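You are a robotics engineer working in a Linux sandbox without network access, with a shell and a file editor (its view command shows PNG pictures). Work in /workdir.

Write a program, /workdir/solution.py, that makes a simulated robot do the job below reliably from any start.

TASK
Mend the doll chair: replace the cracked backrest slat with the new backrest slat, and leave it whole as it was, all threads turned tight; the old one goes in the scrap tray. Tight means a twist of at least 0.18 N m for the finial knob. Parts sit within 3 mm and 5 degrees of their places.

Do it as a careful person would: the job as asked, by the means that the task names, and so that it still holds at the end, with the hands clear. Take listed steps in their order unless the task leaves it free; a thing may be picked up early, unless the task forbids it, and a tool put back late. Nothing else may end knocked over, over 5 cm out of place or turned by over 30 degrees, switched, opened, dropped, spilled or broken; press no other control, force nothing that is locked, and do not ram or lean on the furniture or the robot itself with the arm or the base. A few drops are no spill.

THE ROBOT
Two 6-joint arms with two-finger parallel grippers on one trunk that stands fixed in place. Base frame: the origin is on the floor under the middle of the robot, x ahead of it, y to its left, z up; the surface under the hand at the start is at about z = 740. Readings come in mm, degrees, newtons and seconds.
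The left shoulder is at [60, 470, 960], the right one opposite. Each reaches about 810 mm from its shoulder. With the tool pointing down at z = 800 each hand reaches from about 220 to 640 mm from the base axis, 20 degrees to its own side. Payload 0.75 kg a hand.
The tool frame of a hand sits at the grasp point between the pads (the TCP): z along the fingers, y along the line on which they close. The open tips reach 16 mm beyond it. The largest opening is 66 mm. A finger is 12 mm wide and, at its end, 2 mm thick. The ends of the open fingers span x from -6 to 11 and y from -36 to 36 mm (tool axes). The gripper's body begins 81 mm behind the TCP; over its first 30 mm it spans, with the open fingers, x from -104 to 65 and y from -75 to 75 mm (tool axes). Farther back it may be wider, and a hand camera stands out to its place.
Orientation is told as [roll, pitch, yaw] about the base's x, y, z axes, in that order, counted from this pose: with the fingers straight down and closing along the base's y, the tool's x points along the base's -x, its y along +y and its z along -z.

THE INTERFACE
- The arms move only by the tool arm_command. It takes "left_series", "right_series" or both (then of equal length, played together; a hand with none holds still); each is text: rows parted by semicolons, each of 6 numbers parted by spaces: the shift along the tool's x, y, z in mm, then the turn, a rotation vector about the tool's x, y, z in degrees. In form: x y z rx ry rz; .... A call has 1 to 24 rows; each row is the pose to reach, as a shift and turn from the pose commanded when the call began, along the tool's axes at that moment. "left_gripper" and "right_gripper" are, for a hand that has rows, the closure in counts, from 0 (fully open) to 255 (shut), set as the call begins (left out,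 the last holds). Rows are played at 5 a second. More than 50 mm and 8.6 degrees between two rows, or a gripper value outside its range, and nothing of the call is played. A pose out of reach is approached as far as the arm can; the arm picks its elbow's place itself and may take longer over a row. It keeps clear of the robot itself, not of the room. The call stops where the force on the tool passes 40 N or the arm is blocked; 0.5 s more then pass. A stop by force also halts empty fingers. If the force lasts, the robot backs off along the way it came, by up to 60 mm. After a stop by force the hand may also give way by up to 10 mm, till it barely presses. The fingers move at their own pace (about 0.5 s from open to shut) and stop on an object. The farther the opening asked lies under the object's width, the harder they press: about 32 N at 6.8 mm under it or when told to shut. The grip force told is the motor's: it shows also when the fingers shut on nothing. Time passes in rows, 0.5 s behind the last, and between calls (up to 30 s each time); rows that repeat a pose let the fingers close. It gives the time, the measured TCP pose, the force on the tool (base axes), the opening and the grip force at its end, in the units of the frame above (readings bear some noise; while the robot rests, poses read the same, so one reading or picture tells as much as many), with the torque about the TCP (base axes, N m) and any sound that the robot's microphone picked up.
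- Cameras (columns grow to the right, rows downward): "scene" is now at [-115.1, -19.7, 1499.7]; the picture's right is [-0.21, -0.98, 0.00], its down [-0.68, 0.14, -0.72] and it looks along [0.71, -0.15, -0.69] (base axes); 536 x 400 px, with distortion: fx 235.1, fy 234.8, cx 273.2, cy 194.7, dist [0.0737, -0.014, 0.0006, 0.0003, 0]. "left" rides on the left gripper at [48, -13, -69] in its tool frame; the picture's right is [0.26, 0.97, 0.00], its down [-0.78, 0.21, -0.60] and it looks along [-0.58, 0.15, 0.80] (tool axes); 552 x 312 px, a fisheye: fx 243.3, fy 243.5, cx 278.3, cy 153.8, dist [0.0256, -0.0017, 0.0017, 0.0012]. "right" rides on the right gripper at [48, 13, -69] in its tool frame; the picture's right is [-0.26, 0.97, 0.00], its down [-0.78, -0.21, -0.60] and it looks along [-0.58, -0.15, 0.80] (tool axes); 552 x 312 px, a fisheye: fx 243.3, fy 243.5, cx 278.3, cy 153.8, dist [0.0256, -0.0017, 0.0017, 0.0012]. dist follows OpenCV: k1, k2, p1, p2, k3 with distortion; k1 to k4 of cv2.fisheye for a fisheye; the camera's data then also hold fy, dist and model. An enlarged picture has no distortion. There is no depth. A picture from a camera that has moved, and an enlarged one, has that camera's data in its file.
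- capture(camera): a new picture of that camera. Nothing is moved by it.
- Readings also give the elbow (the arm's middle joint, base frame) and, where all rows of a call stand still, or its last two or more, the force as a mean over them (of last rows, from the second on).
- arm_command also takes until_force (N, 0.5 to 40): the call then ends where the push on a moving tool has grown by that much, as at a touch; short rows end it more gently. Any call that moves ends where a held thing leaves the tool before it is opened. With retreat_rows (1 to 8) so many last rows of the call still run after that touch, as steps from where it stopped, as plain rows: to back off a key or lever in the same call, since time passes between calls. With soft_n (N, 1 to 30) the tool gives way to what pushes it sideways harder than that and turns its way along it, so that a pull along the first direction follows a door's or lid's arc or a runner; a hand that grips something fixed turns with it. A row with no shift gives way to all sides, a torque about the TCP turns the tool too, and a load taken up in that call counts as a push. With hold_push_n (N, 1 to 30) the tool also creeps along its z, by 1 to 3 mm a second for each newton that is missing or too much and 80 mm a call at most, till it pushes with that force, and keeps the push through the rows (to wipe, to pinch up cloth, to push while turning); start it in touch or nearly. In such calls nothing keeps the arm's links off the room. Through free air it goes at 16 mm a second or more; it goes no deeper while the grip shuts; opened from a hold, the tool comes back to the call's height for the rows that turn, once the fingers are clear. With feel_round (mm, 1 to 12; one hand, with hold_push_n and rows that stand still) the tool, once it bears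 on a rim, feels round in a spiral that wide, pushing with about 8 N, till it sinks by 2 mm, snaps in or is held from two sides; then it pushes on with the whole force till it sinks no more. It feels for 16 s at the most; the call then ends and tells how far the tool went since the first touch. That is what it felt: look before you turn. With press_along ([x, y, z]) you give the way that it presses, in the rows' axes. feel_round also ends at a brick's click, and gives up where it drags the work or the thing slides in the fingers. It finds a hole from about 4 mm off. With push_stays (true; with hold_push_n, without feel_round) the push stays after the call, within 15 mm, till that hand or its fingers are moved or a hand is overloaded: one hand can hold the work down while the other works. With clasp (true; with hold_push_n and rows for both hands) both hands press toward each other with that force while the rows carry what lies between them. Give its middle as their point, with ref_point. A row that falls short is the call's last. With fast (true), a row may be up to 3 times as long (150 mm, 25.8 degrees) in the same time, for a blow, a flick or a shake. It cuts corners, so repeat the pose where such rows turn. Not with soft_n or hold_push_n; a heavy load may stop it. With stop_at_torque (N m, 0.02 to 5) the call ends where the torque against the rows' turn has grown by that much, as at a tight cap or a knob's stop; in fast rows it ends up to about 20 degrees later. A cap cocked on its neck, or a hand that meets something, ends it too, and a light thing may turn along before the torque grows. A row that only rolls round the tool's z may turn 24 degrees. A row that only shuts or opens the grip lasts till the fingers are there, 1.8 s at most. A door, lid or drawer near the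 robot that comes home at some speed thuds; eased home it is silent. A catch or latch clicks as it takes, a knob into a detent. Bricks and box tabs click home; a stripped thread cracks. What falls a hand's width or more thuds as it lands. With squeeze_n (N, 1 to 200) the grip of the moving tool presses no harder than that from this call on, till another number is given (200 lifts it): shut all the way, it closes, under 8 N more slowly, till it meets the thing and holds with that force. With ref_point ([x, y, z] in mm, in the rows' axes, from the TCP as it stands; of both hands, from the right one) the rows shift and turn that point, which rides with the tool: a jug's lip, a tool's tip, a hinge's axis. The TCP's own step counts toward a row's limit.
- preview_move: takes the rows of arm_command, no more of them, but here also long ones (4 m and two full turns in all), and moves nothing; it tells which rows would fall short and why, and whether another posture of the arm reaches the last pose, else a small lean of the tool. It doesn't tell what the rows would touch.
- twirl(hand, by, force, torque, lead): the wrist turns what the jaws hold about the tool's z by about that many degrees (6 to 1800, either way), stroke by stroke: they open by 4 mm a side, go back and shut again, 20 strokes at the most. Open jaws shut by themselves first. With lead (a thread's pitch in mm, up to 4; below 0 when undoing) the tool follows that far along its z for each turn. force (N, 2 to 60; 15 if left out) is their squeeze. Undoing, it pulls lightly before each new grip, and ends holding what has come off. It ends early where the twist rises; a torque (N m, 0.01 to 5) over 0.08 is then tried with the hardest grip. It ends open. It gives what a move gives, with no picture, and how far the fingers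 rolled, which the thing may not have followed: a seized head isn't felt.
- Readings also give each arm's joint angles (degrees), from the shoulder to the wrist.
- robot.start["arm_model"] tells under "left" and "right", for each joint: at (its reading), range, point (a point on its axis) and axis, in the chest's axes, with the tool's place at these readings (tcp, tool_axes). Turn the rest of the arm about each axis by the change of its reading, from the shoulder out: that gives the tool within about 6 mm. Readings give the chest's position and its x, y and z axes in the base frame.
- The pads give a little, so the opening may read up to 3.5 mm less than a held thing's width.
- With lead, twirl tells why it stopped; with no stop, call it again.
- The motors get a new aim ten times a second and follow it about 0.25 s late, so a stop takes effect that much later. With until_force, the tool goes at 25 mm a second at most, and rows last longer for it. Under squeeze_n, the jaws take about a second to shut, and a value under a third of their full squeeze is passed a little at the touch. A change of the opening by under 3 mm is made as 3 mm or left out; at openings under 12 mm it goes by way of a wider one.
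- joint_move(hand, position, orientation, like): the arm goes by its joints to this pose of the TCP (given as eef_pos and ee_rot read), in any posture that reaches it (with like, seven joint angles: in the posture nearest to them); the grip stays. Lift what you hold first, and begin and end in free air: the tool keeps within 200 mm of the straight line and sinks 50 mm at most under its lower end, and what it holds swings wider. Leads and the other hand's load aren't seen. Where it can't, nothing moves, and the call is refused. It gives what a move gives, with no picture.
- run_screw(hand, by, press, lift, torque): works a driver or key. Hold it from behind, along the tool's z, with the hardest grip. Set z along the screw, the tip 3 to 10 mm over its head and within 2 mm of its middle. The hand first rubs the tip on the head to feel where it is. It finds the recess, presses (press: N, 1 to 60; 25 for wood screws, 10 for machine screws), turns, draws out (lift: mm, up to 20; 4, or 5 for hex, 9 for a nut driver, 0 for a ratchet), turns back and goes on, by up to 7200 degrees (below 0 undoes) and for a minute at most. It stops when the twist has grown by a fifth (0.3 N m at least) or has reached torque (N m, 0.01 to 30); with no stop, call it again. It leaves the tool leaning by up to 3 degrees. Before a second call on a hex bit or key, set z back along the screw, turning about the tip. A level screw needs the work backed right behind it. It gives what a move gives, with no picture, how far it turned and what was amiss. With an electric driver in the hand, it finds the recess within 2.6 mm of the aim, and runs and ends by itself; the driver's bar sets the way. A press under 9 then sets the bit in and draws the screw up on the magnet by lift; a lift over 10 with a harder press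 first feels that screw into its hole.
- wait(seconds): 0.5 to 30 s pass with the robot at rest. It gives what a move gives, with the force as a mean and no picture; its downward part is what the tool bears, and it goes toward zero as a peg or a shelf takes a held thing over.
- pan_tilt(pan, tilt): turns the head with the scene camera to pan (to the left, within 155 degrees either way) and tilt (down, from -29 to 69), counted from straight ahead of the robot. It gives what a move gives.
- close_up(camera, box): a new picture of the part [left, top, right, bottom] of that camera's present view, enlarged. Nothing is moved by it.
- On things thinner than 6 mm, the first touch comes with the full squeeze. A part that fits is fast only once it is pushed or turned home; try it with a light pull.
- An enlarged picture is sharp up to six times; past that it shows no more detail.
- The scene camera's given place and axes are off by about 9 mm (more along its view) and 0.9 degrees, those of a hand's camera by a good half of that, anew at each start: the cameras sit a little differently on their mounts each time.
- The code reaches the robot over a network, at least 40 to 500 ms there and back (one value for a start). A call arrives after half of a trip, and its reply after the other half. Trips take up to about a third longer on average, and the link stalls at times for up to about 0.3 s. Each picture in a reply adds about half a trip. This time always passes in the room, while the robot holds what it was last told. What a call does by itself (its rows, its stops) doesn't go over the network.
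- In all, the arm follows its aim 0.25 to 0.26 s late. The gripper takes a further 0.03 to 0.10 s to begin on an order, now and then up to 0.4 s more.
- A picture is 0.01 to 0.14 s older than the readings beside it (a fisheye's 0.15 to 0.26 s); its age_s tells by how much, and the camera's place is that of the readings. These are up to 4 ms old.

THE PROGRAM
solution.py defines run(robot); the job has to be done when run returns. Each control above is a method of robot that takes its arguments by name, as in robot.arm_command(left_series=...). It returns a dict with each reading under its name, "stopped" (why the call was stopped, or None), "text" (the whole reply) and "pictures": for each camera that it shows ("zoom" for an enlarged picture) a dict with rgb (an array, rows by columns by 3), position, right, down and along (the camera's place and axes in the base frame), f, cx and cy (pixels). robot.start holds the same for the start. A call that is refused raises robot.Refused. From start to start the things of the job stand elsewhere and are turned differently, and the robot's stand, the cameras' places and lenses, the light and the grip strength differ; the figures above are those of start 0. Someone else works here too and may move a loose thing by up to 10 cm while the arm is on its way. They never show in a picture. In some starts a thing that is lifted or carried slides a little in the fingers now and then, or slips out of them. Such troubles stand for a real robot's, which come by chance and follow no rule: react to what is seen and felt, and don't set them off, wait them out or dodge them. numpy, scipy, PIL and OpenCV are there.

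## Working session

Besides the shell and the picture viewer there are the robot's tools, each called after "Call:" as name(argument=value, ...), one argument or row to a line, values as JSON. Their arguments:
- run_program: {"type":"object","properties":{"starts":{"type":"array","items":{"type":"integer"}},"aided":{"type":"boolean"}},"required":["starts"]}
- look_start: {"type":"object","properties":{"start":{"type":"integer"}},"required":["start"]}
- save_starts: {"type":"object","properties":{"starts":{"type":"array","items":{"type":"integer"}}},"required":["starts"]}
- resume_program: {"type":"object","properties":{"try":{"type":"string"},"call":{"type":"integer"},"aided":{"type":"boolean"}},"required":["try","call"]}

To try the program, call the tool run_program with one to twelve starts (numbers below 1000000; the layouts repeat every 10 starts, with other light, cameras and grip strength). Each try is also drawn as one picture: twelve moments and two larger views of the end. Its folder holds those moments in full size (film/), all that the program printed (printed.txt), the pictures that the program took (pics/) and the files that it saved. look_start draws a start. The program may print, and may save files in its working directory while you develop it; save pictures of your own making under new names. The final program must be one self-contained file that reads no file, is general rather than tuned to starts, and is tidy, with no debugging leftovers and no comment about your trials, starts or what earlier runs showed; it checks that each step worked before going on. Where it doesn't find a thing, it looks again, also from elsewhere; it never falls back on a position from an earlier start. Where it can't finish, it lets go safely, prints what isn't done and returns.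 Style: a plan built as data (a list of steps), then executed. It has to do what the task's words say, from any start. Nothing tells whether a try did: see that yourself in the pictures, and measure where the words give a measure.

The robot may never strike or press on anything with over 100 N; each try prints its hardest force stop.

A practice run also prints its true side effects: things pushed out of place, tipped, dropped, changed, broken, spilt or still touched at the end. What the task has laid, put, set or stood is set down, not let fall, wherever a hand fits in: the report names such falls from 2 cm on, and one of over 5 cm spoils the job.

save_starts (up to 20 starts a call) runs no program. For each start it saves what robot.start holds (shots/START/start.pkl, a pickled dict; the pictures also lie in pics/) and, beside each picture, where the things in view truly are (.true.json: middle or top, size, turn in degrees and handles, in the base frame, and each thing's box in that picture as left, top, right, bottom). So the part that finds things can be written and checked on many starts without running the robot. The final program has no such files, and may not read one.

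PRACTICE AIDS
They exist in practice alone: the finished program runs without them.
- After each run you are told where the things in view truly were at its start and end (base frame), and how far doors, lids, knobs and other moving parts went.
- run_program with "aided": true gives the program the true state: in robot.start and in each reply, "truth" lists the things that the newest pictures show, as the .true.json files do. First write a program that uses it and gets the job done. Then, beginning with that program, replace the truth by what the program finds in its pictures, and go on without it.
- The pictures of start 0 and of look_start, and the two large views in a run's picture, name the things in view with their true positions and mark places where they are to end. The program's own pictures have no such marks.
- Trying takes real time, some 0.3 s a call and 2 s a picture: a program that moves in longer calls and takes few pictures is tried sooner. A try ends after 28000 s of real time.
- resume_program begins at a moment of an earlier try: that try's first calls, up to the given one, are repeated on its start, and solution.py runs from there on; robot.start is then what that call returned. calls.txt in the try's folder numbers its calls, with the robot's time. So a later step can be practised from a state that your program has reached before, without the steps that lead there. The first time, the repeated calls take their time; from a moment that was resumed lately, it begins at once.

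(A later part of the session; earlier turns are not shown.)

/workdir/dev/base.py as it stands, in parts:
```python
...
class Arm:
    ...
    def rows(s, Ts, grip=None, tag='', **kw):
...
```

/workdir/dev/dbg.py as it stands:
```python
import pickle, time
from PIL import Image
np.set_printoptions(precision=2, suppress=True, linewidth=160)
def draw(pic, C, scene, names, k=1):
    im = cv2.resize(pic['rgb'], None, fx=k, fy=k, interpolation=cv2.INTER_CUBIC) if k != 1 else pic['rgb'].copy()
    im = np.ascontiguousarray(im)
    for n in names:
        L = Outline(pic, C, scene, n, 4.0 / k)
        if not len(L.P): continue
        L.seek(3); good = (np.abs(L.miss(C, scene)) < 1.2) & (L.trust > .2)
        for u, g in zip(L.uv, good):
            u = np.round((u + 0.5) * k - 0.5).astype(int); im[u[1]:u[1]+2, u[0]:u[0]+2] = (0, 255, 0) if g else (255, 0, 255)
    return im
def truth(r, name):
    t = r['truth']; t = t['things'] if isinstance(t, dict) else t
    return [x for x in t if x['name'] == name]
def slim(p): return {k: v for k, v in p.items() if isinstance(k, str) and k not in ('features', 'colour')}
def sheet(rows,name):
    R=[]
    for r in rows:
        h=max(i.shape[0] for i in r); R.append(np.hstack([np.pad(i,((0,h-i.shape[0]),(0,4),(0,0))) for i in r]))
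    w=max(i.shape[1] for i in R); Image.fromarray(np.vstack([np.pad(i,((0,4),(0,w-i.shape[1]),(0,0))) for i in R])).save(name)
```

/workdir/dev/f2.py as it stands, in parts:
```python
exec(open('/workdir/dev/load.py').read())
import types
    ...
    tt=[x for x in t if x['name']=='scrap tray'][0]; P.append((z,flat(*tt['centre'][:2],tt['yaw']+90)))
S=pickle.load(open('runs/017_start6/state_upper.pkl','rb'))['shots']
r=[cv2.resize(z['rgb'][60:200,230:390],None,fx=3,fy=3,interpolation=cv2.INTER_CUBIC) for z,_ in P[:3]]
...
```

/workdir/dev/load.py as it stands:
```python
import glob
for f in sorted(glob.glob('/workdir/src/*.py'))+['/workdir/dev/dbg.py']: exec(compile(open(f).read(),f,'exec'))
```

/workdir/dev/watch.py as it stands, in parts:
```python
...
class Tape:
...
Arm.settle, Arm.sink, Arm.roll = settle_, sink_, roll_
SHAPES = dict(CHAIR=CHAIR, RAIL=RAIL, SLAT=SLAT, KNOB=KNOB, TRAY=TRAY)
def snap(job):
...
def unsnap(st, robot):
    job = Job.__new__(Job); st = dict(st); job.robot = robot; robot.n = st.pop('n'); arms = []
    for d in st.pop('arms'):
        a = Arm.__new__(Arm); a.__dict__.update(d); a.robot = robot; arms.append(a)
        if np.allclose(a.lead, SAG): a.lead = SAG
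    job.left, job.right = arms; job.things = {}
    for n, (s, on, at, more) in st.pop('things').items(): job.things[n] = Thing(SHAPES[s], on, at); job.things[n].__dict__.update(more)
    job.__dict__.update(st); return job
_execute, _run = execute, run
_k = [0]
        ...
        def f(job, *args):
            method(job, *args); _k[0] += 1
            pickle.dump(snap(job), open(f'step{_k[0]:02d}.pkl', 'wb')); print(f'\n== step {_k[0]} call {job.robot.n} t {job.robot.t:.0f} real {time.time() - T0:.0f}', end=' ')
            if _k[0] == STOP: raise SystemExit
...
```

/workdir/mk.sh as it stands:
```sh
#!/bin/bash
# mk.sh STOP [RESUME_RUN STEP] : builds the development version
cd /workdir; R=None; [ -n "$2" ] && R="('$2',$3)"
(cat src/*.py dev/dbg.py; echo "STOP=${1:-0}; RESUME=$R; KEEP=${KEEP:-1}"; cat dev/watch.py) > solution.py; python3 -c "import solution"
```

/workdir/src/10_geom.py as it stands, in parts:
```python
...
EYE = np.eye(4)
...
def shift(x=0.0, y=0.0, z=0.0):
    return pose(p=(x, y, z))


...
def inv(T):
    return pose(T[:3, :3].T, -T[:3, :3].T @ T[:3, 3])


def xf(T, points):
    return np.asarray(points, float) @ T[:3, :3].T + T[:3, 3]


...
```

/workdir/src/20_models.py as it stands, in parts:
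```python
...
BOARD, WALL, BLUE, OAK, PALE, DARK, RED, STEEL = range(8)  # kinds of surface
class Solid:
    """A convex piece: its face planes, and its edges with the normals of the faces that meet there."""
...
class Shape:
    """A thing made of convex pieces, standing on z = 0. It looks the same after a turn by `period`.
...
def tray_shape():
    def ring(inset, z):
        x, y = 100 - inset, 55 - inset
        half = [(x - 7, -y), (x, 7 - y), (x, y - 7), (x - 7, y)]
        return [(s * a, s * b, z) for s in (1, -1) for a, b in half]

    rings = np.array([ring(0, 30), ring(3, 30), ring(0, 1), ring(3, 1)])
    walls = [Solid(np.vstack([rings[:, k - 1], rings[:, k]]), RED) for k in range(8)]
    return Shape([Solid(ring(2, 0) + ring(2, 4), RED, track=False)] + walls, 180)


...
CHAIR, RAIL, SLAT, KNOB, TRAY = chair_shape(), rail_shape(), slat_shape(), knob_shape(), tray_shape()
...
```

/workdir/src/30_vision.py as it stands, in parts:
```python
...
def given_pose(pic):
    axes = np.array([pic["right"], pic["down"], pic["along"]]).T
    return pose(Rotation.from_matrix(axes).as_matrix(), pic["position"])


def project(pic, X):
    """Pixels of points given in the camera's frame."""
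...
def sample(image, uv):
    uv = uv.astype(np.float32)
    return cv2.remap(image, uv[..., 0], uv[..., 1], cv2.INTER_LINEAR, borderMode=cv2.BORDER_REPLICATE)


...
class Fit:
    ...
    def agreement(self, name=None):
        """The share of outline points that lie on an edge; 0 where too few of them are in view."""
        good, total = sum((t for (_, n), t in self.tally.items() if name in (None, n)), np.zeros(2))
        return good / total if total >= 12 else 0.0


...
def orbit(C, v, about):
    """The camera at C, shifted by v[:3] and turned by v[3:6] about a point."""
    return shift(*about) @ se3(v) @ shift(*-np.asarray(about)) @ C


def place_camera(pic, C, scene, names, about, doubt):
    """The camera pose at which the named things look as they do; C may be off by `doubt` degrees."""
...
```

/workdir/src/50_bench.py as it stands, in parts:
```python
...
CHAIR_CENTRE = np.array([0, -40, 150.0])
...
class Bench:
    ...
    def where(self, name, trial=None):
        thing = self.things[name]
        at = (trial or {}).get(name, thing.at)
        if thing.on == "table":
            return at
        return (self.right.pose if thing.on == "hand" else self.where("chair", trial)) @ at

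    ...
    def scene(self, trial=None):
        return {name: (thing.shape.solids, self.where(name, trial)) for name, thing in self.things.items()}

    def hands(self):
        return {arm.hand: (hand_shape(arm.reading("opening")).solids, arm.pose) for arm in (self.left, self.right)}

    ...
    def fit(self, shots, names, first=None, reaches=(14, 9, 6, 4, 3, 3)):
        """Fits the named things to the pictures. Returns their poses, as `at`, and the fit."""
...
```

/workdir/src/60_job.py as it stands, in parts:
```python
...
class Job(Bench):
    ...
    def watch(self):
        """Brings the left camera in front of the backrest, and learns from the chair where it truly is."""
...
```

Call:
run_program(
  starts=[7,8],
  aided=true,
)

```text
start 7: the program ran to its end; ended at 82 s after 45 calls; force stops 0; side effects: none; picture: runs/022_start7/film.png
truly, at the start (base frame, mm): doll chair middle [394.0, -81.0, 864.0], turned -67.0 degrees; backrest slat middle [332.0, -313.0, 763.0], turned -88.0 degrees; backrest slat middle [453.0, -55.0, 937.0], turned -67.0 degrees; crest rail middle [453.0, -55.0, 977.0], turned -67.0 degrees; finial knob middle [423.0, 13.0, 998.0], turned -67.0 degrees; finial knob middle [482.0, -124.0, 998.0], turned -67.0 degrees; cracked backrest slat middle [453.0, -55.0, 891.0], turned -67.0 degrees; doll scrap top [481.0, -308.0, 744.0], turned -79.0 degrees; long spacer middle [346.0, 444.0, 750.0], turned 1.0 degrees; long spacer middle [348.0, 373.0, 750.0], turned -180.0 degrees; scrap tray middle [481.0, -308.0, 755.0], turned -79.0 degrees; short spacer middle [322.0, 302.0, 750.0], turned 0.0 degrees; long spacer middle [482.0, 443.0, 750.0], turned 179.0 degrees
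truly, at the end (base frame, mm): doll chair middle [392.0, -77.0, 864.0], turned 166.0 degrees; backrest slat middle [332.0, -313.0, 763.0], turned -88.0 degrees; crest rail middle [377.0, -139.0, 977.0], turned 166.0 degrees; finial knob middle [449.0, -157.0, 998.0], turned 166.0 degrees; finial knob middle [304.0, -121.0, 998.0], turned 166.0 degrees; doll scrap top [481.0, -308.0, 744.0], turned -79.0 degrees; scrap tray middle [481.0, -308.0, 755.0], turned -79.0 degrees; long spacer middle [348.0, 373.0, 750.0], turned -180.0 degrees; short spacer middle [322.0, 302.0, 750.0], turned 0.0 degrees; long spacer middle [346.0, 444.0, 750.0], turned 1.0 degrees; short spacer middle [414.0, 301.0, 750.0], turned 2.0 degrees; long spacer middle [484.0, 372.0, 750.0], turned -1.0 degrees; long spacer middle [482.0, 443.0, 750.0], turned 179.0 degrees; short spacer middle [506.0, 302.0, 750.0], turned -1.0 degrees; leaflet middle [773.0, -259.0, 873.0], turned -76.0 degrees
  v001 c5 t6 search380 ok | chair s111/112 d[-200.6  26.2  0.1  0.1  -0.1  23.7]

== step 1 call 5 t 6 real 11 done: find the chair
    sight right 0.93
    sight right 0.99
    sight right 0.94
    sight right 0.84
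    sight right 0.93
    sight right 0.89
    cal [-0.    0.11  0.29 -4.44  0.38 -2.89] [-0.99  0.58  8.42 -0.53  0.09 -0.03] floor 738.6 res [0.26 0.14 0.1  0.27 0.28 0.19]

== step 2 call 17 t 28 real 37 done: learn how the right arm's readings err
  v002 c22 t34 search380 ok | tray s44/66 d[72.4 55.1 -2.  -0.3 -0.2 -80.3]
  v003 c24 t36 search380 ok | new slat s34/34 d[73.4 -95.6 -1.4  0.  0.  1.5]

== step 3 call 26 t 39 real 49 done: find the cracked slat, the new slat and the scrap tray
  v004 c30 t46 look ok | chair r12/12,s144/145 d[-0.3 2.2 0.  0.1 -0.1 0.1] | rail r142/144,s69/72 d[0.1 -0.2 0.8 0.5 0.1 0.1] rel[0.1 -0.2 221.8  0.5  0.1  0.1]
     settle 5 [-0.8  0.2 -3.3 -0.4  0.1 -0. ];     sink [-0.8  0.8  0.7  0.1 -0.2  0.3] F [6.3, 5.8, 1.5]
  v005 c45 t81 look ok | chair r8/8,s129/132 d[3.2 -5.7 -1. -0.2 0.  0.6] | rail r145/147,s34/34 d[0.5 0.9 -0.2 2.2 -0.5 -0.2] rel[0.6  0.7 221.6  2.7 -0.4 -0.1]

== step 4 call 45 t 81 real 130

start 8: the program ran to its end; ended at 68 s after 43 calls; force stops 0; side effects: none; picture: runs/022_start8/film.png
truly, at the start (base frame, mm): doll chair middle [412.0, -93.0, 864.0], turned -107.0 degrees; backrest slat middle [309.0, -315.0, 763.0], turned -96.0 degrees; backrest slat middle [474.0, -112.0, 937.0], turned -107.0 degrees; crest rail middle [474.0, -112.0, 977.0], turned -107.0 degrees; finial knob middle [495.0, -40.0, 998.0], turned -107.0 degrees; finial knob middle [452.0, -183.0, 998.0], turned -107.0 degrees; cracked backrest slat middle [474.0, -112.0, 891.0], turned -107.0 degrees; doll scrap top [477.0, -303.0, 744.0], turned -98.0 degrees; long spacer middle [346.0, 444.0, 750.0], turned 1.0 degrees; scrap tray middle [477.0, -303.0, 755.0], turned -98.0 degrees; long spacer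 middle [348.0, 373.0, 750.0], turned -180.0 degrees; short spacer middle [322.0, 302.0, 750.0], turned 0.0 degrees; long spacer middle [482.0, 443.0, 750.0], turned 179.0 degrees
truly, at the end (base frame, mm): doll chair middle [401.0, -74.0, 864.0], turned 165.0 degrees; backrest slat middle [309.0, -315.0, 763.0], turned -96.0 degrees; crest rail middle [384.0, -136.0, 977.0], turned 165.0 degrees; finial knob middle [457.0, -155.0, 998.0], turned 165.0 degrees; finial knob middle [312.0, -116.0, 998.0], turned 165.0 degrees; cracked backrest slat middle [384.0, -136.0, 891.0], turned 165.0 degrees; doll scrap top [477.0, -303.0, 744.0], turned -98.0 degrees; scrap tray middle [477.0, -303.0, 755.0], turned -98.0 degrees; long spacer middle [348.0, 373.0, 750.0], turned -180.0 degrees; short spacer middle [322.0, 302.0, 750.0], turned 0.0 degrees; long spacer middle [346.0, 444.0, 750.0], turned 1.0 degrees; short spacer middle [414.0, 301.0, 750.0], turned 2.0 degrees; long spacer middle [484.0, 372.0, 750.0], turned -1.0 degrees; long spacer middle [482.0, 443.0, 750.0], turned 179.0 degrees; leaflet middle [748.0, -288.0, 873.0], turned -82.0 degrees; short spacer middle [506.0, 302.0, 750.0], turned -1.0 degrees
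  v001 c5 t5 search380 ok | chair s96/99 d[-147.1  56.3  0.2  0.2  0.  -16.5]

== step 1 call 5 t 5 real 11 done: find the chair
    sight right 0.89
    sight right 0.93
    sight right None
    sight right 0.89
    sight right 0.9
    sight right 0.94
    cal [-0.    0.17 -0.32 -0.84 -1.55 -1.24] [-0.1  -2.94 11.37 -0.24 -0.07  0.21] floor 739.4 res [0.16 0.12 0.1  0.14 0.07]

== step 2 call 17 t 25 real 35 done: learn how the right arm's readings err
  v002 c22 t30 search380 ok | tray s40/64 d[57. 56.4 -1. -0.2 0.1 82.2]
  v003 c24 t32 search380 ok | new slat s35/35 d[67.1 -112.1  -0.6  0.  -0.  -5.5]

== step 3 call 26 t 34 real 46 done: find the cracked slat, the new slat and the scrap tray
  v004 c30 t40 look ok | chair r11/11,s97/117 d[-0.5 1.2 -1.  0.1 0.2 -0.1] | rail r155/156,s107/115 d[-0.1 -0.1 0.8 0.6 0.1 0.1] rel[-0.1 -0.1 221.8  0.6  0.1  0.1]
     settle 4 [ 0.5  0.7  1.1  0.1 -0.  -0.1];     sink [-0.3  1.1 -0.4 -0.   0.1  0.2] F [7.0, 6.0, 1.0]
  v005 c43 t68 look ok | chair r9/9,s147/157 d[-0.1 -4. -1. -0.2 0.2 0.2] | rail r146/153,s30/35 d[0.2 0.1 0.1 0.3 -0.3 -0.1] rel[0.1 -0.1 221.9  0.9 -0.2 -0. ]

== step 4 call 43 t 68 real 108
```

```bash
cd /workdir && cat > dev/cat.py <<'E'
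import sys; from PIL import Image
# cat.py run v1 v2 ... [-w width] : tiles overlay pictures into pics/s.png
a=sys.argv[1:]; W=1500; run=None; ims=[]
for x in a:
    if '_start' in x: run=x
    else: ims.append(Image.open(f'/workdir/runs/{run}/v{int(x):03d}.jpg' if x.isdigit() else f'/workdir/runs/{run}/{x}'))
x=y=h=0; pos=[]
for i in ims:
    if x+i.width>W and x: x=0; y+=h+3; h=0
    pos.append((x,y)); x+=i.width+3; h=max(h,i.height)
S=Image.new('RGB',(max(p[0]+i.width for p,i in zip(pos,ims)),y+h))
for p,i in zip(pos,ims): S.paste(i,p)
S.save('/workdir/pics/s.png')
E
python3 dev/cat.py 022_start7 2 4 022_start8 2 5; ls runs/022_start8/pics; cat runs/022_start8/calls.txt | cut -c1-100 | sed -n 5,20p
```

```text
000_left.json
000_left.png
000_right.json
000_right.png
000_scene.json
000_scene.png
003_scene.json
003_scene.png
005_zoom.json
005_zoom.png
008_zoom.json
008_zoom.png
010_zoom.json
010_zoom.png
012_zoom.json
012_zoom.png
015_zoom.json
015_zoom.png
017_zoom.json
017_zoom.png
020_zoom.json
020_zoom.png
022_zoom.json
022_zoom.png
023_zoom.json
023_zoom.png
026_zoom.json
026_zoom.png
028_zoom.json
028_zoom.png
030_zoom.json
030_zoom.png
034_zoom.json
034_zoom.png
035_zoom.json
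035_zoom.png
051_zoom.json
051_zoom.png
052_zoom.json
052_zoom.png
5 5.0 s close_up
6 12.9 s arm_command
7 12.9 s close_up
8 14.9 s arm_command
9 14.9 s close_up
10 17.3 s arm_command
11 17.3 s close_up
12 20.1 s arm_command
13 20.1 s close_up
14 22.3 s arm_command
15 22.3 s close_up
16 25.2 s arm_command
17 25.2 s close_up
18 28.7 s arm_command
19 28.8 s close_up
20 29.0 s close_up
```

View /workdir/pics/s.png

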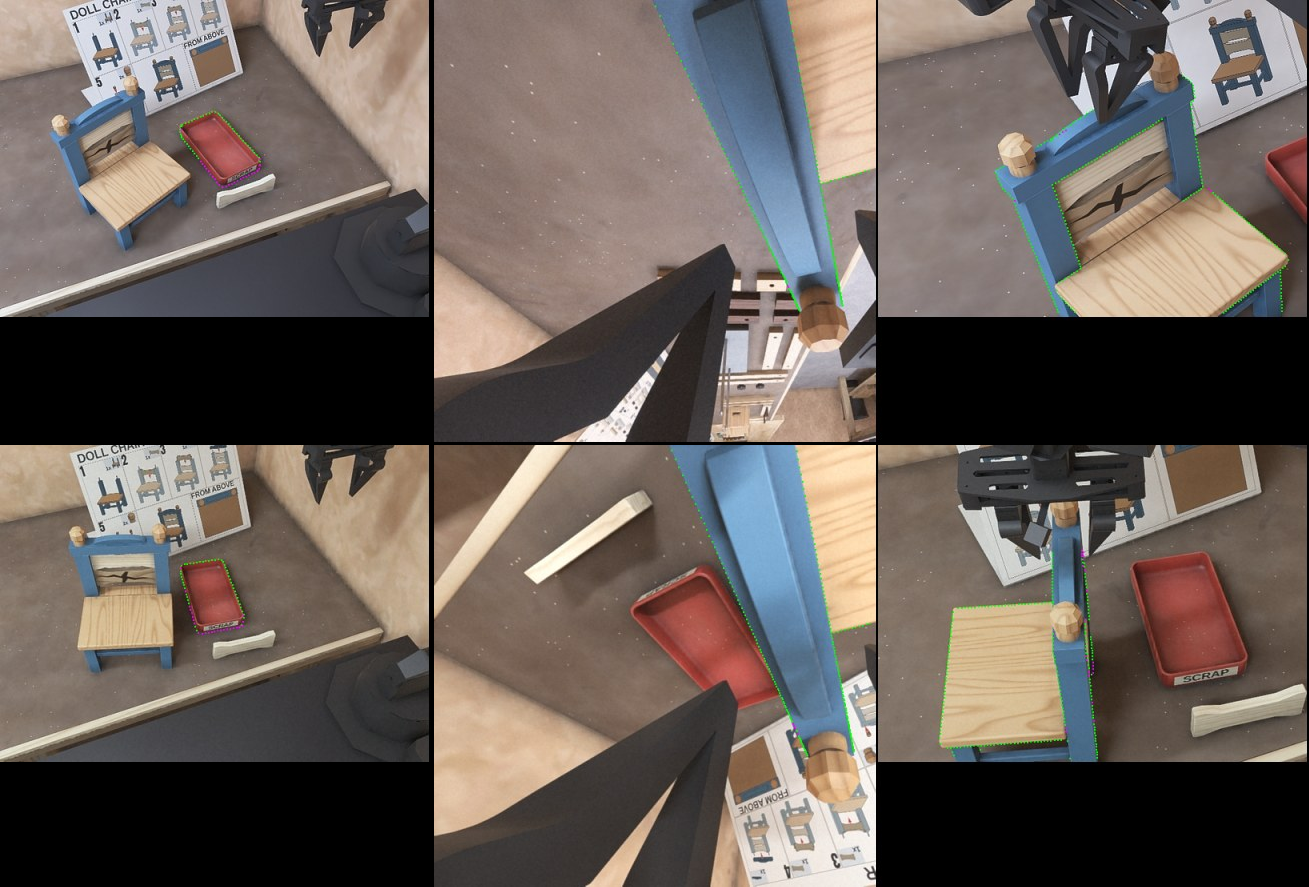

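```bash
cd /workdir && cat > dev/off.py <<'E'
exec(open('/workdir/dev/load.py').read())
STOP=0;RESUME=None;KEEP=0
import types
_src=open('/workdir/dev/watch.py').read()
exec(_src[_src.index('SHAPES = '):_src.index('_execute, _run')])
def loadv(run,k):
    st,shots,names,before=pickle.load(open(f'/workdir/runs/{run}/v{k:03d}.pkl','rb'))
    job=unsnap(st,types.SimpleNamespace()); return job,shots,names,before
def overlay(job,shots,names,at,f):
    about=xf(job.where(names[0],at),job.things[names[0]].shape.middle); sc={**job.scene(at),**job.hands()}
    return [draw(p,orbit(C,v,about),sc,names) for (_,p,C),v in zip(shots,f.x.reshape(-1,6)[len(names):])]
E
cat > dev/f3.py <<'E'
exec(open('/workdir/dev/off.py').read())
def tray(ins,z0,c):
    def ring(inset, z):
        x, y = 100 - inset, 55 - inset
        half = [(x - c, -y), (x, c - y), (x, y - c), (x - c, y)]
        return [(s * a, s * b, z) for s in (1, -1) for a, b in half]
    rings = np.array([ring(0, 30), ring(3, 30), ring(ins, z0), ring(ins+3, z0)])
    return Shape([Solid(ring(ins+2, 0) + ring(ins+2, 4), RED, track=False)] + [Solid(np.vstack([rings[:, k - 1], rings[:, k]]), RED) for k in range(8)], 180)
J=[loadv(r,2) for r in ('022_start7','022_start8')]
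for ins,z0,c in [(0,1,7),(0,4,7),(2,2,7),(3,0,7),(3,3,7),(5,2,7),(7,2,7),(3,3,5),(3,3,9)]:
    o=[]
    for job,shots,names,before in J:
        job.things['tray'].shape=tray(ins,z0,c); at,f=job.fit(shots,names); o.append(round(f.agreement(),2))
    print(ins,z0,c,o)
E
python3 dev/f3.py
```

```text
0 1 7 [np.float64(0.7), np.float64(0.66)]
0 4 7 [np.float64(0.88), np.float64(0.81)]
2 2 7 [np.float64(0.94), np.float64(0.89)]
3 0 7 [np.float64(0.92), np.float64(0.86)]
3 3 7 [np.float64(0.88), np.float64(0.89)]
5 2 7 [np.float64(0.98), np.float64(0.69)]
7 2 7 [np.float64(0.6), np.float64(0.54)]
3 3 5 [np.float64(0.86), np.float64(0.88)]
3 3 9 [np.float64(0.92), np.float64(0.81)]
```

```bash
cd /workdir && sed -i 's/ring(0, 1), ring(3, 1)\]/ring(2, 2), ring(5, 2)]/; s/Solid(ring(2, 0) + ring(2, 4), RED/Solid(ring(4, 0) + ring(4, 4), RED/' src/20_models.py && ./mk.sh 0 022_start8 4
```

```text
(no output)
```

Call:
resume_program(
  try="022_start8",
  call=43,
  aided=true,
)

```text
start 8: the program ran to its end; ended at 106 s after 29 calls; force stops 0; side effects: doll frame is still touched; picture: runs/023_start8/film.png
truly, at the start (base frame, mm): doll chair middle [412.0, -93.0, 864.0], turned -107.0 degrees; backrest slat middle [309.0, -315.0, 763.0], turned -96.0 degrees; backrest slat middle [474.0, -112.0, 937.0], turned -107.0 degrees; crest rail middle [474.0, -112.0, 977.0], turned -107.0 degrees; finial knob middle [495.0, -40.0, 998.0], turned -107.0 degrees; finial knob middle [452.0, -183.0, 998.0], turned -107.0 degrees; cracked backrest slat middle [474.0, -112.0, 891.0], turned -107.0 degrees; doll scrap top [477.0, -303.0, 744.0], turned -98.0 degrees; long spacer middle [346.0, 444.0, 750.0], turned 1.0 degrees; scrap tray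 middle [477.0, -303.0, 755.0], turned -98.0 degrees; long spacer middle [348.0, 373.0, 750.0], turned -180.0 degrees; short spacer middle [322.0, 302.0, 750.0], turned 0.0 degrees; long spacer middle [482.0, 443.0, 750.0], turned 179.0 degrees
truly, at the end (base frame, mm): doll chair middle [401.0, -74.0, 864.0], turned 165.0 degrees; backrest slat middle [309.0, -315.0, 763.0], turned -96.0 degrees; crest rail middle [384.0, -136.0, 977.0], turned 165.0 degrees; finial knob middle [457.0, -156.0, 998.0], turned 165.0 degrees; finial knob middle [312.0, -116.0, 998.0], turned 165.0 degrees; cracked backrest slat middle [384.0, -136.0, 891.0], turned 165.0 degrees; doll scrap top [477.0, -303.0, 744.0], turned -98.0 degrees; scrap tray middle [477.0, -303.0, 755.0], turned -98.0 degrees; short spacer middle [414.0, 301.0, 750.0], turned 2.0 degrees; short spacer middle [506.0, 302.0, 750.0], turned -1.0 degrees; short spacer middle [322.0, 302.0, 750.0], turned 0.0 degrees; short spacer middle [596.0, 301.0, 750.0], turned -2.0 degrees; leaflet middle [748.0, -288.0, 873.0], turned -82.0 degrees; long spacer middle [484.0, 372.0, 750.0], turned -1.0 degrees; long spacer middle [348.0, 373.0, 750.0], turned -180.0 degrees; short spacer middle [596.0, 372.0, 750.0], turned 1.0 degrees
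    sight left 0.94
  v001 c52 t82 look FAIL | chair r10/10,s133/148 d[-0.3 0.2 -0.4 -0.1 0. -0.1] | left knob r47/93,s6/22 d[-1.1 -0.1 -1.8 0.4 0.  2.9] rel[-76.1 -0.1 239.2  0.4  0.  2.9]
trouble with 'unscrew the left knob': the chair or the left knob is not where it should be
  v002 c58 t90 look FAIL | chair r10/10,s134/148 d[-0.2 0.1 -1. -0.1 0.1 -0.1] | left knob r42/94,s12/29 d[-0.8 -0.2 1.2 -0.8 1.  7.7] rel[-75.8 -0.2 242.2 -0.8  1.  7.7]
trouble with 'unscrew the left knob': the chair or the left knob is not where it should be
  v003 c64 t96 look FAIL | chair r12/12,s133/148 d[-0.1 0.4 -1.5 -0.1 0.1 -0.1] | left knob r45/92,s12/29 d[-1.1 -0.  0.6 0.2 0.5 4.7] rel[-76.1 -0. 241.6  0.2  0.5  4.7]
trouble with 'unscrew the left knob': the chair or the left knob is not where it should be
  v004 c70 t102 look FAIL | chair r12/12,s132/148 d[1.4 1.5 -1.1 -0.1 0. -0.1] | left knob r43/93,s9/26 d[-1.6 -0.1 0.1 0.3 0.  3.8] rel[-76.6 -0.1 241.1  0.3  0.  3.8]
trouble with 'unscrew the left knob': the chair or the left knob is not where it should be
left undone ['unscrew the left knob', 'lay the left knob aside', 'unscrew the right knob', 'lay the right knob aside', 'lay the rail aside', 'lay the sound slat aside', 'put the cracked slat in the scrap tray', 'fit the new slat', 'put the sound slat back', 'put the rail back', 'put the right knob back', 'tighten the right knob', 'put the left knob back', 'tighten the left knob', 'put the chair back where it stood', 'clear the hands']
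```

```bash
cd /workdir && cat > dev/f4.py <<'E'
exec(open('/workdir/dev/off.py').read())
import sys
run=sys.argv[1]; rows=[]
for k in sys.argv[2:]:
    job,shots,names,before=loadv(run,int(k)); at,f=job.fit(shots,names); print(f.tally)
    about=xf(job.where(names[0],at),job.things[names[0]].shape.middle); sc={**job.scene(at),**job.hands()}
    r=[]
    for (_,p,C),v in zip(shots,f.x.reshape(-1,6)[len(names):]):
        C=orbit(C,v,about); im=draw(p,C,sc,names,3); uv=project(p,xf(inv(C)@job.where(names[-1],at),job.things[names[-1]].shape.corners))*3
        lo=np.maximum(uv.min(0)-20,0).astype(int); hi=(uv.max(0)+20).astype(int); c=im[lo[1]:hi[1],lo[0]:hi[0]]
        s=min(1.5,500/max(c.shape)); r+= [cv2.resize(c,None,fx=s,fy=s,interpolation=cv2.INTER_AREA)]
    rows.append(r)
sheet(rows,'pics/s2.png')
E
python3 dev/f4.py 023_start8 1 3; python3 dev/cat.py 023_start8 1
```

```text
{(0, 'chair'): array([10, 10]), (0, 'left knob'): array([47, 93]), (1, 'chair'): array([133, 148]), (1, 'left knob'): array([ 6, 22])}
{(0, 'chair'): array([12, 12]), (0, 'left knob'): array([44, 93]), (1, 'chair'): array([134, 148]), (1, 'left knob'): array([ 4, 22])}
```

View /workdir/pics/s2.png

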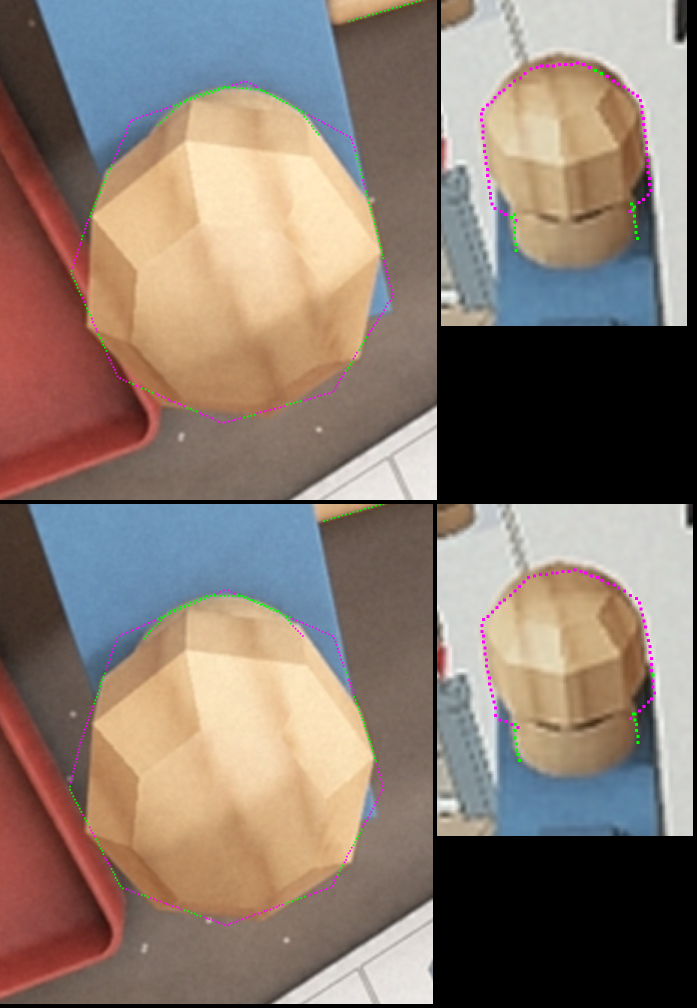

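View /workdir/pics/s.png

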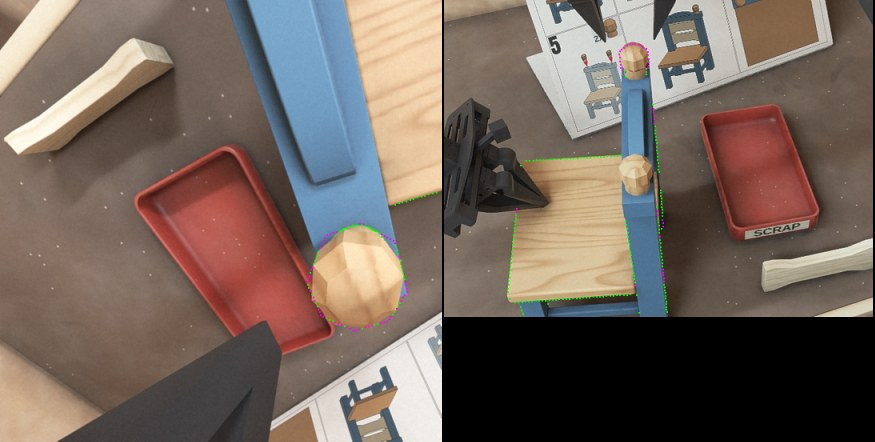

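```bash
cd /workdir && cat runs/020_start6/printed.txt | cut -c1-1500; cat > dev/f5.py <<'E'
exec(open('/workdir/dev/off.py').read())
S=pickle.load(open('runs/017_start6/state_upper.pkl','rb'))['shots']
def rect(p,C,o,u,v,ur,vr,k,grid=5):
    us=np.arange(ur[0],ur[1],1/k); vs=np.arange(vr[1],vr[0],-1/k)
    P=np.array(o)+us[None,:,None]*np.array(u)+vs[:,None,None]*np.array(v)
    uv=project(p,xf(inv(C),P.reshape(-1,3))).reshape(len(vs),len(us),2)
    im=np.ascontiguousarray(sample(p['rgb'],uv))
    for a in range(int(np.ceil(ur[0]/grid))*grid,int(ur[1]),grid):
        for b in range(int(np.ceil(vr[0]/grid))*grid,int(vr[1]),grid): cv2.drawMarker(im,(int(round((a-ur[0])*k)),int(round((vr[1]-b)*k))),(0,160,0),cv2.MARKER_CROSS,4)
    return im
def wire(p,C,T,prof,k=2):
    im=np.ascontiguousarray(cv2.resize(p['rgb'],None,fx=k,fy=k,interpolation=cv2.INTER_CUBIC))
    for r,z in prof:
        a=np.arange(8)*np.pi/4
        for u in project(p,xf(inv(C)@T,np.c_[r*np.cos(a),r*np.sin(a),0*a+z])): cv2.circle(im,tuple(int(v) for v in (u+.5)*k),2,(0,0,255),-1)
    uv=project(p,xf(inv(C)@T,KNOB.corners))*k; lo=np.maximum(uv.min(0)-10,0).astype(int); hi=(uv.max(0)+10).astype(int); c=im[lo[1]:hi[1],lo[0]:hi[0]]
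    s=480/max(c.shape); return cv2.resize(c,None,fx=s,fy=s,interpolation=cv2.INTER_CUBIC)
prof=[(10,11),(14,14),(14,26.5),(10,31.7)]
job,shots,names,before=loadv('023_start8',1)
at,f=job.fit(shots,['chair','rail']); r=[]
about=xf(job.where('chair',at),CHAIR.middle)
for (_,p,C),v in zip(shots,f.x.reshape(-1,6)[2:]): r.append(wire(p,orbit(C,v,about),job.where('left knob',at),prof,2 if len(r)==0 else 5))
log=pickle.load(open('runs/013_start6/log.pkl','rb')); st=pickle.load(open('runs/013_start6/state_carry.pkl','rb'))
p=[q for n,name,kw,q in log if name=='close_up' and kw['camera']=='left'][0]['pictures']['zoom']
Cr,fit=place_camera(p,inv(st['W'])@given_pose(p),dict(chair=(CHAIR.solids,EYE),rail=(RAIL.solids,shift(z=221))),['chair','rail'],CHAIR_CENTRE,12); print(fit.agreement())
r2=[wire(p,Cr,shift(s*75,0,241),prof,5) for s in(-1,1)]
_,_,p,C,W,_,_=S[4]; r.append(wire(p,inv(W)@C,shift(-75,0,241),prof,1))
sheet([r,r2],'pics/s.png')
E
python3 - <<'E' 
import re
s=open('/workdir/dev/f5.py').read()
s=s.replace("S=pickle","class Arm_(Arm): pass\nS=pickle",1)
open('/workdir/dev/f5.py','w').write(s)
E
python3 dev/f5.py
```

```text
left 0.9221311475409836 [ 0.61 18.31  3.53  1.56 -1.48 -0.51]
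[[   0.      1.     -0.      0.  ]
 [   0.77   -0.      0.64 -112.  ]
 [   0.64    0.     -0.77  119.  ]
 [   0.      0.      0.      1.  ]]
over 61.3 p [433.1 -43.1 871.9] err [-6.81 -0.23  2.9  -0.14 -0.83  0.04] F [1.1, -1.4, 1.4] [0.06, 0.04, -0.03] op 0.0 25.2 
press 64.5 p [436.4 -46.7 858.9] err [-13.49  -4.31  14.37   0.86   0.79   0.69] F [-3.0, 5.0, 12.9] [0.02, 0.08, -0.04] op 0.0 25.8 

 66.2 p [ 315.82 -131.55 1006.68] err [-0.17 -1.54  1.36  0.23  0.37 -0.01] F [-0.2, -0.8, -0.4] [0.01, 0.01, 0.0] op 39.9 0.1 
-1.5 -0.9 -0.2 26.6  | -3.0 -2.5 -0.16 26.6  | -4.5 -3.6 -0.22 26.6  | -6.0 -5.3 -0.16 26.6  | -7.5 -6.7 -0.16 26.6  | -9.0 -8.3 -0.15 26.6  | -12.0 -11.4 -0.09 26.6  | -15.0 -14.5 -0.1 26.6  | -18.0 -17.6 -0.07 26.6  | -21.0 -20.6 -0.11 26.6  | -51.0 -50.1 -0.08 26.6  |    truth crest rail [399.0, -166.0, 977.0] 164.0 0
   truth finial knob [471.0, -187.0, 998.0] 164.0 0
   truth finial knob [327.0, -145.0, 998.0] -146.0 0
-41.0 -41.3 0.06 26.6  | -31.0 -31.5 0.04 26.6  | -28.0 -28.4 0.04 26.6  | -25.0 -25.4 0.02 26.6  | -22.0 -22.4 0.07 26.6  | -19.0 -19.1 0.08 26.6  | -16.0 -16.1 0.06 26.6  | -13.0 -13.3 0.1 26.6  | -10.0 -10.5 0.18 26.6  | -7.0 -7.3 0.18 26.6  | -4.0 -4.5 0.17 26.6  | -1.0 -1.4 0.22 26.6  | 2.0 1.7 0.21 26.6  | 5.0 4.4 0.25 26.6  | 8.0 7.6 0.29 26.6  | 11.0 10.2 0.29 26.6  | 14.0 13.4 0.35 26.6  | 17.0 16.1 0.4 26.6  | 20.0 19.3 0.39 26.6  | 23.0 22.1 0.33 26.2  | 26.0 25.6 0.27 26.2  | 29.0 28.6 0.27 25.8  | 32.0 31.7 0.16 25.5  | 35.0 34.8 0.08 25.1  | 38.0 37.7 0.24 24.7  | 41.0 40.1 0.43 24.7  | 
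   truth crest rail [399.0, -166.0, 977.0] 164.0 0
   truth finial knob [471.0, -188.0, 998.0] 164.0 0
   truth finial knob [327.0, -145.0, 998.0] 147.0 0
 64.5 p [436.4 -46.7 858.9] err [-13.49  -4.31  14.37   0.86   0.79   0.69] F [-3.0, 5.0, 12.9] [0.02, 0.08, -0.04] op 0.0 25.8 
== after tight call 79
0.7097902097902098
```

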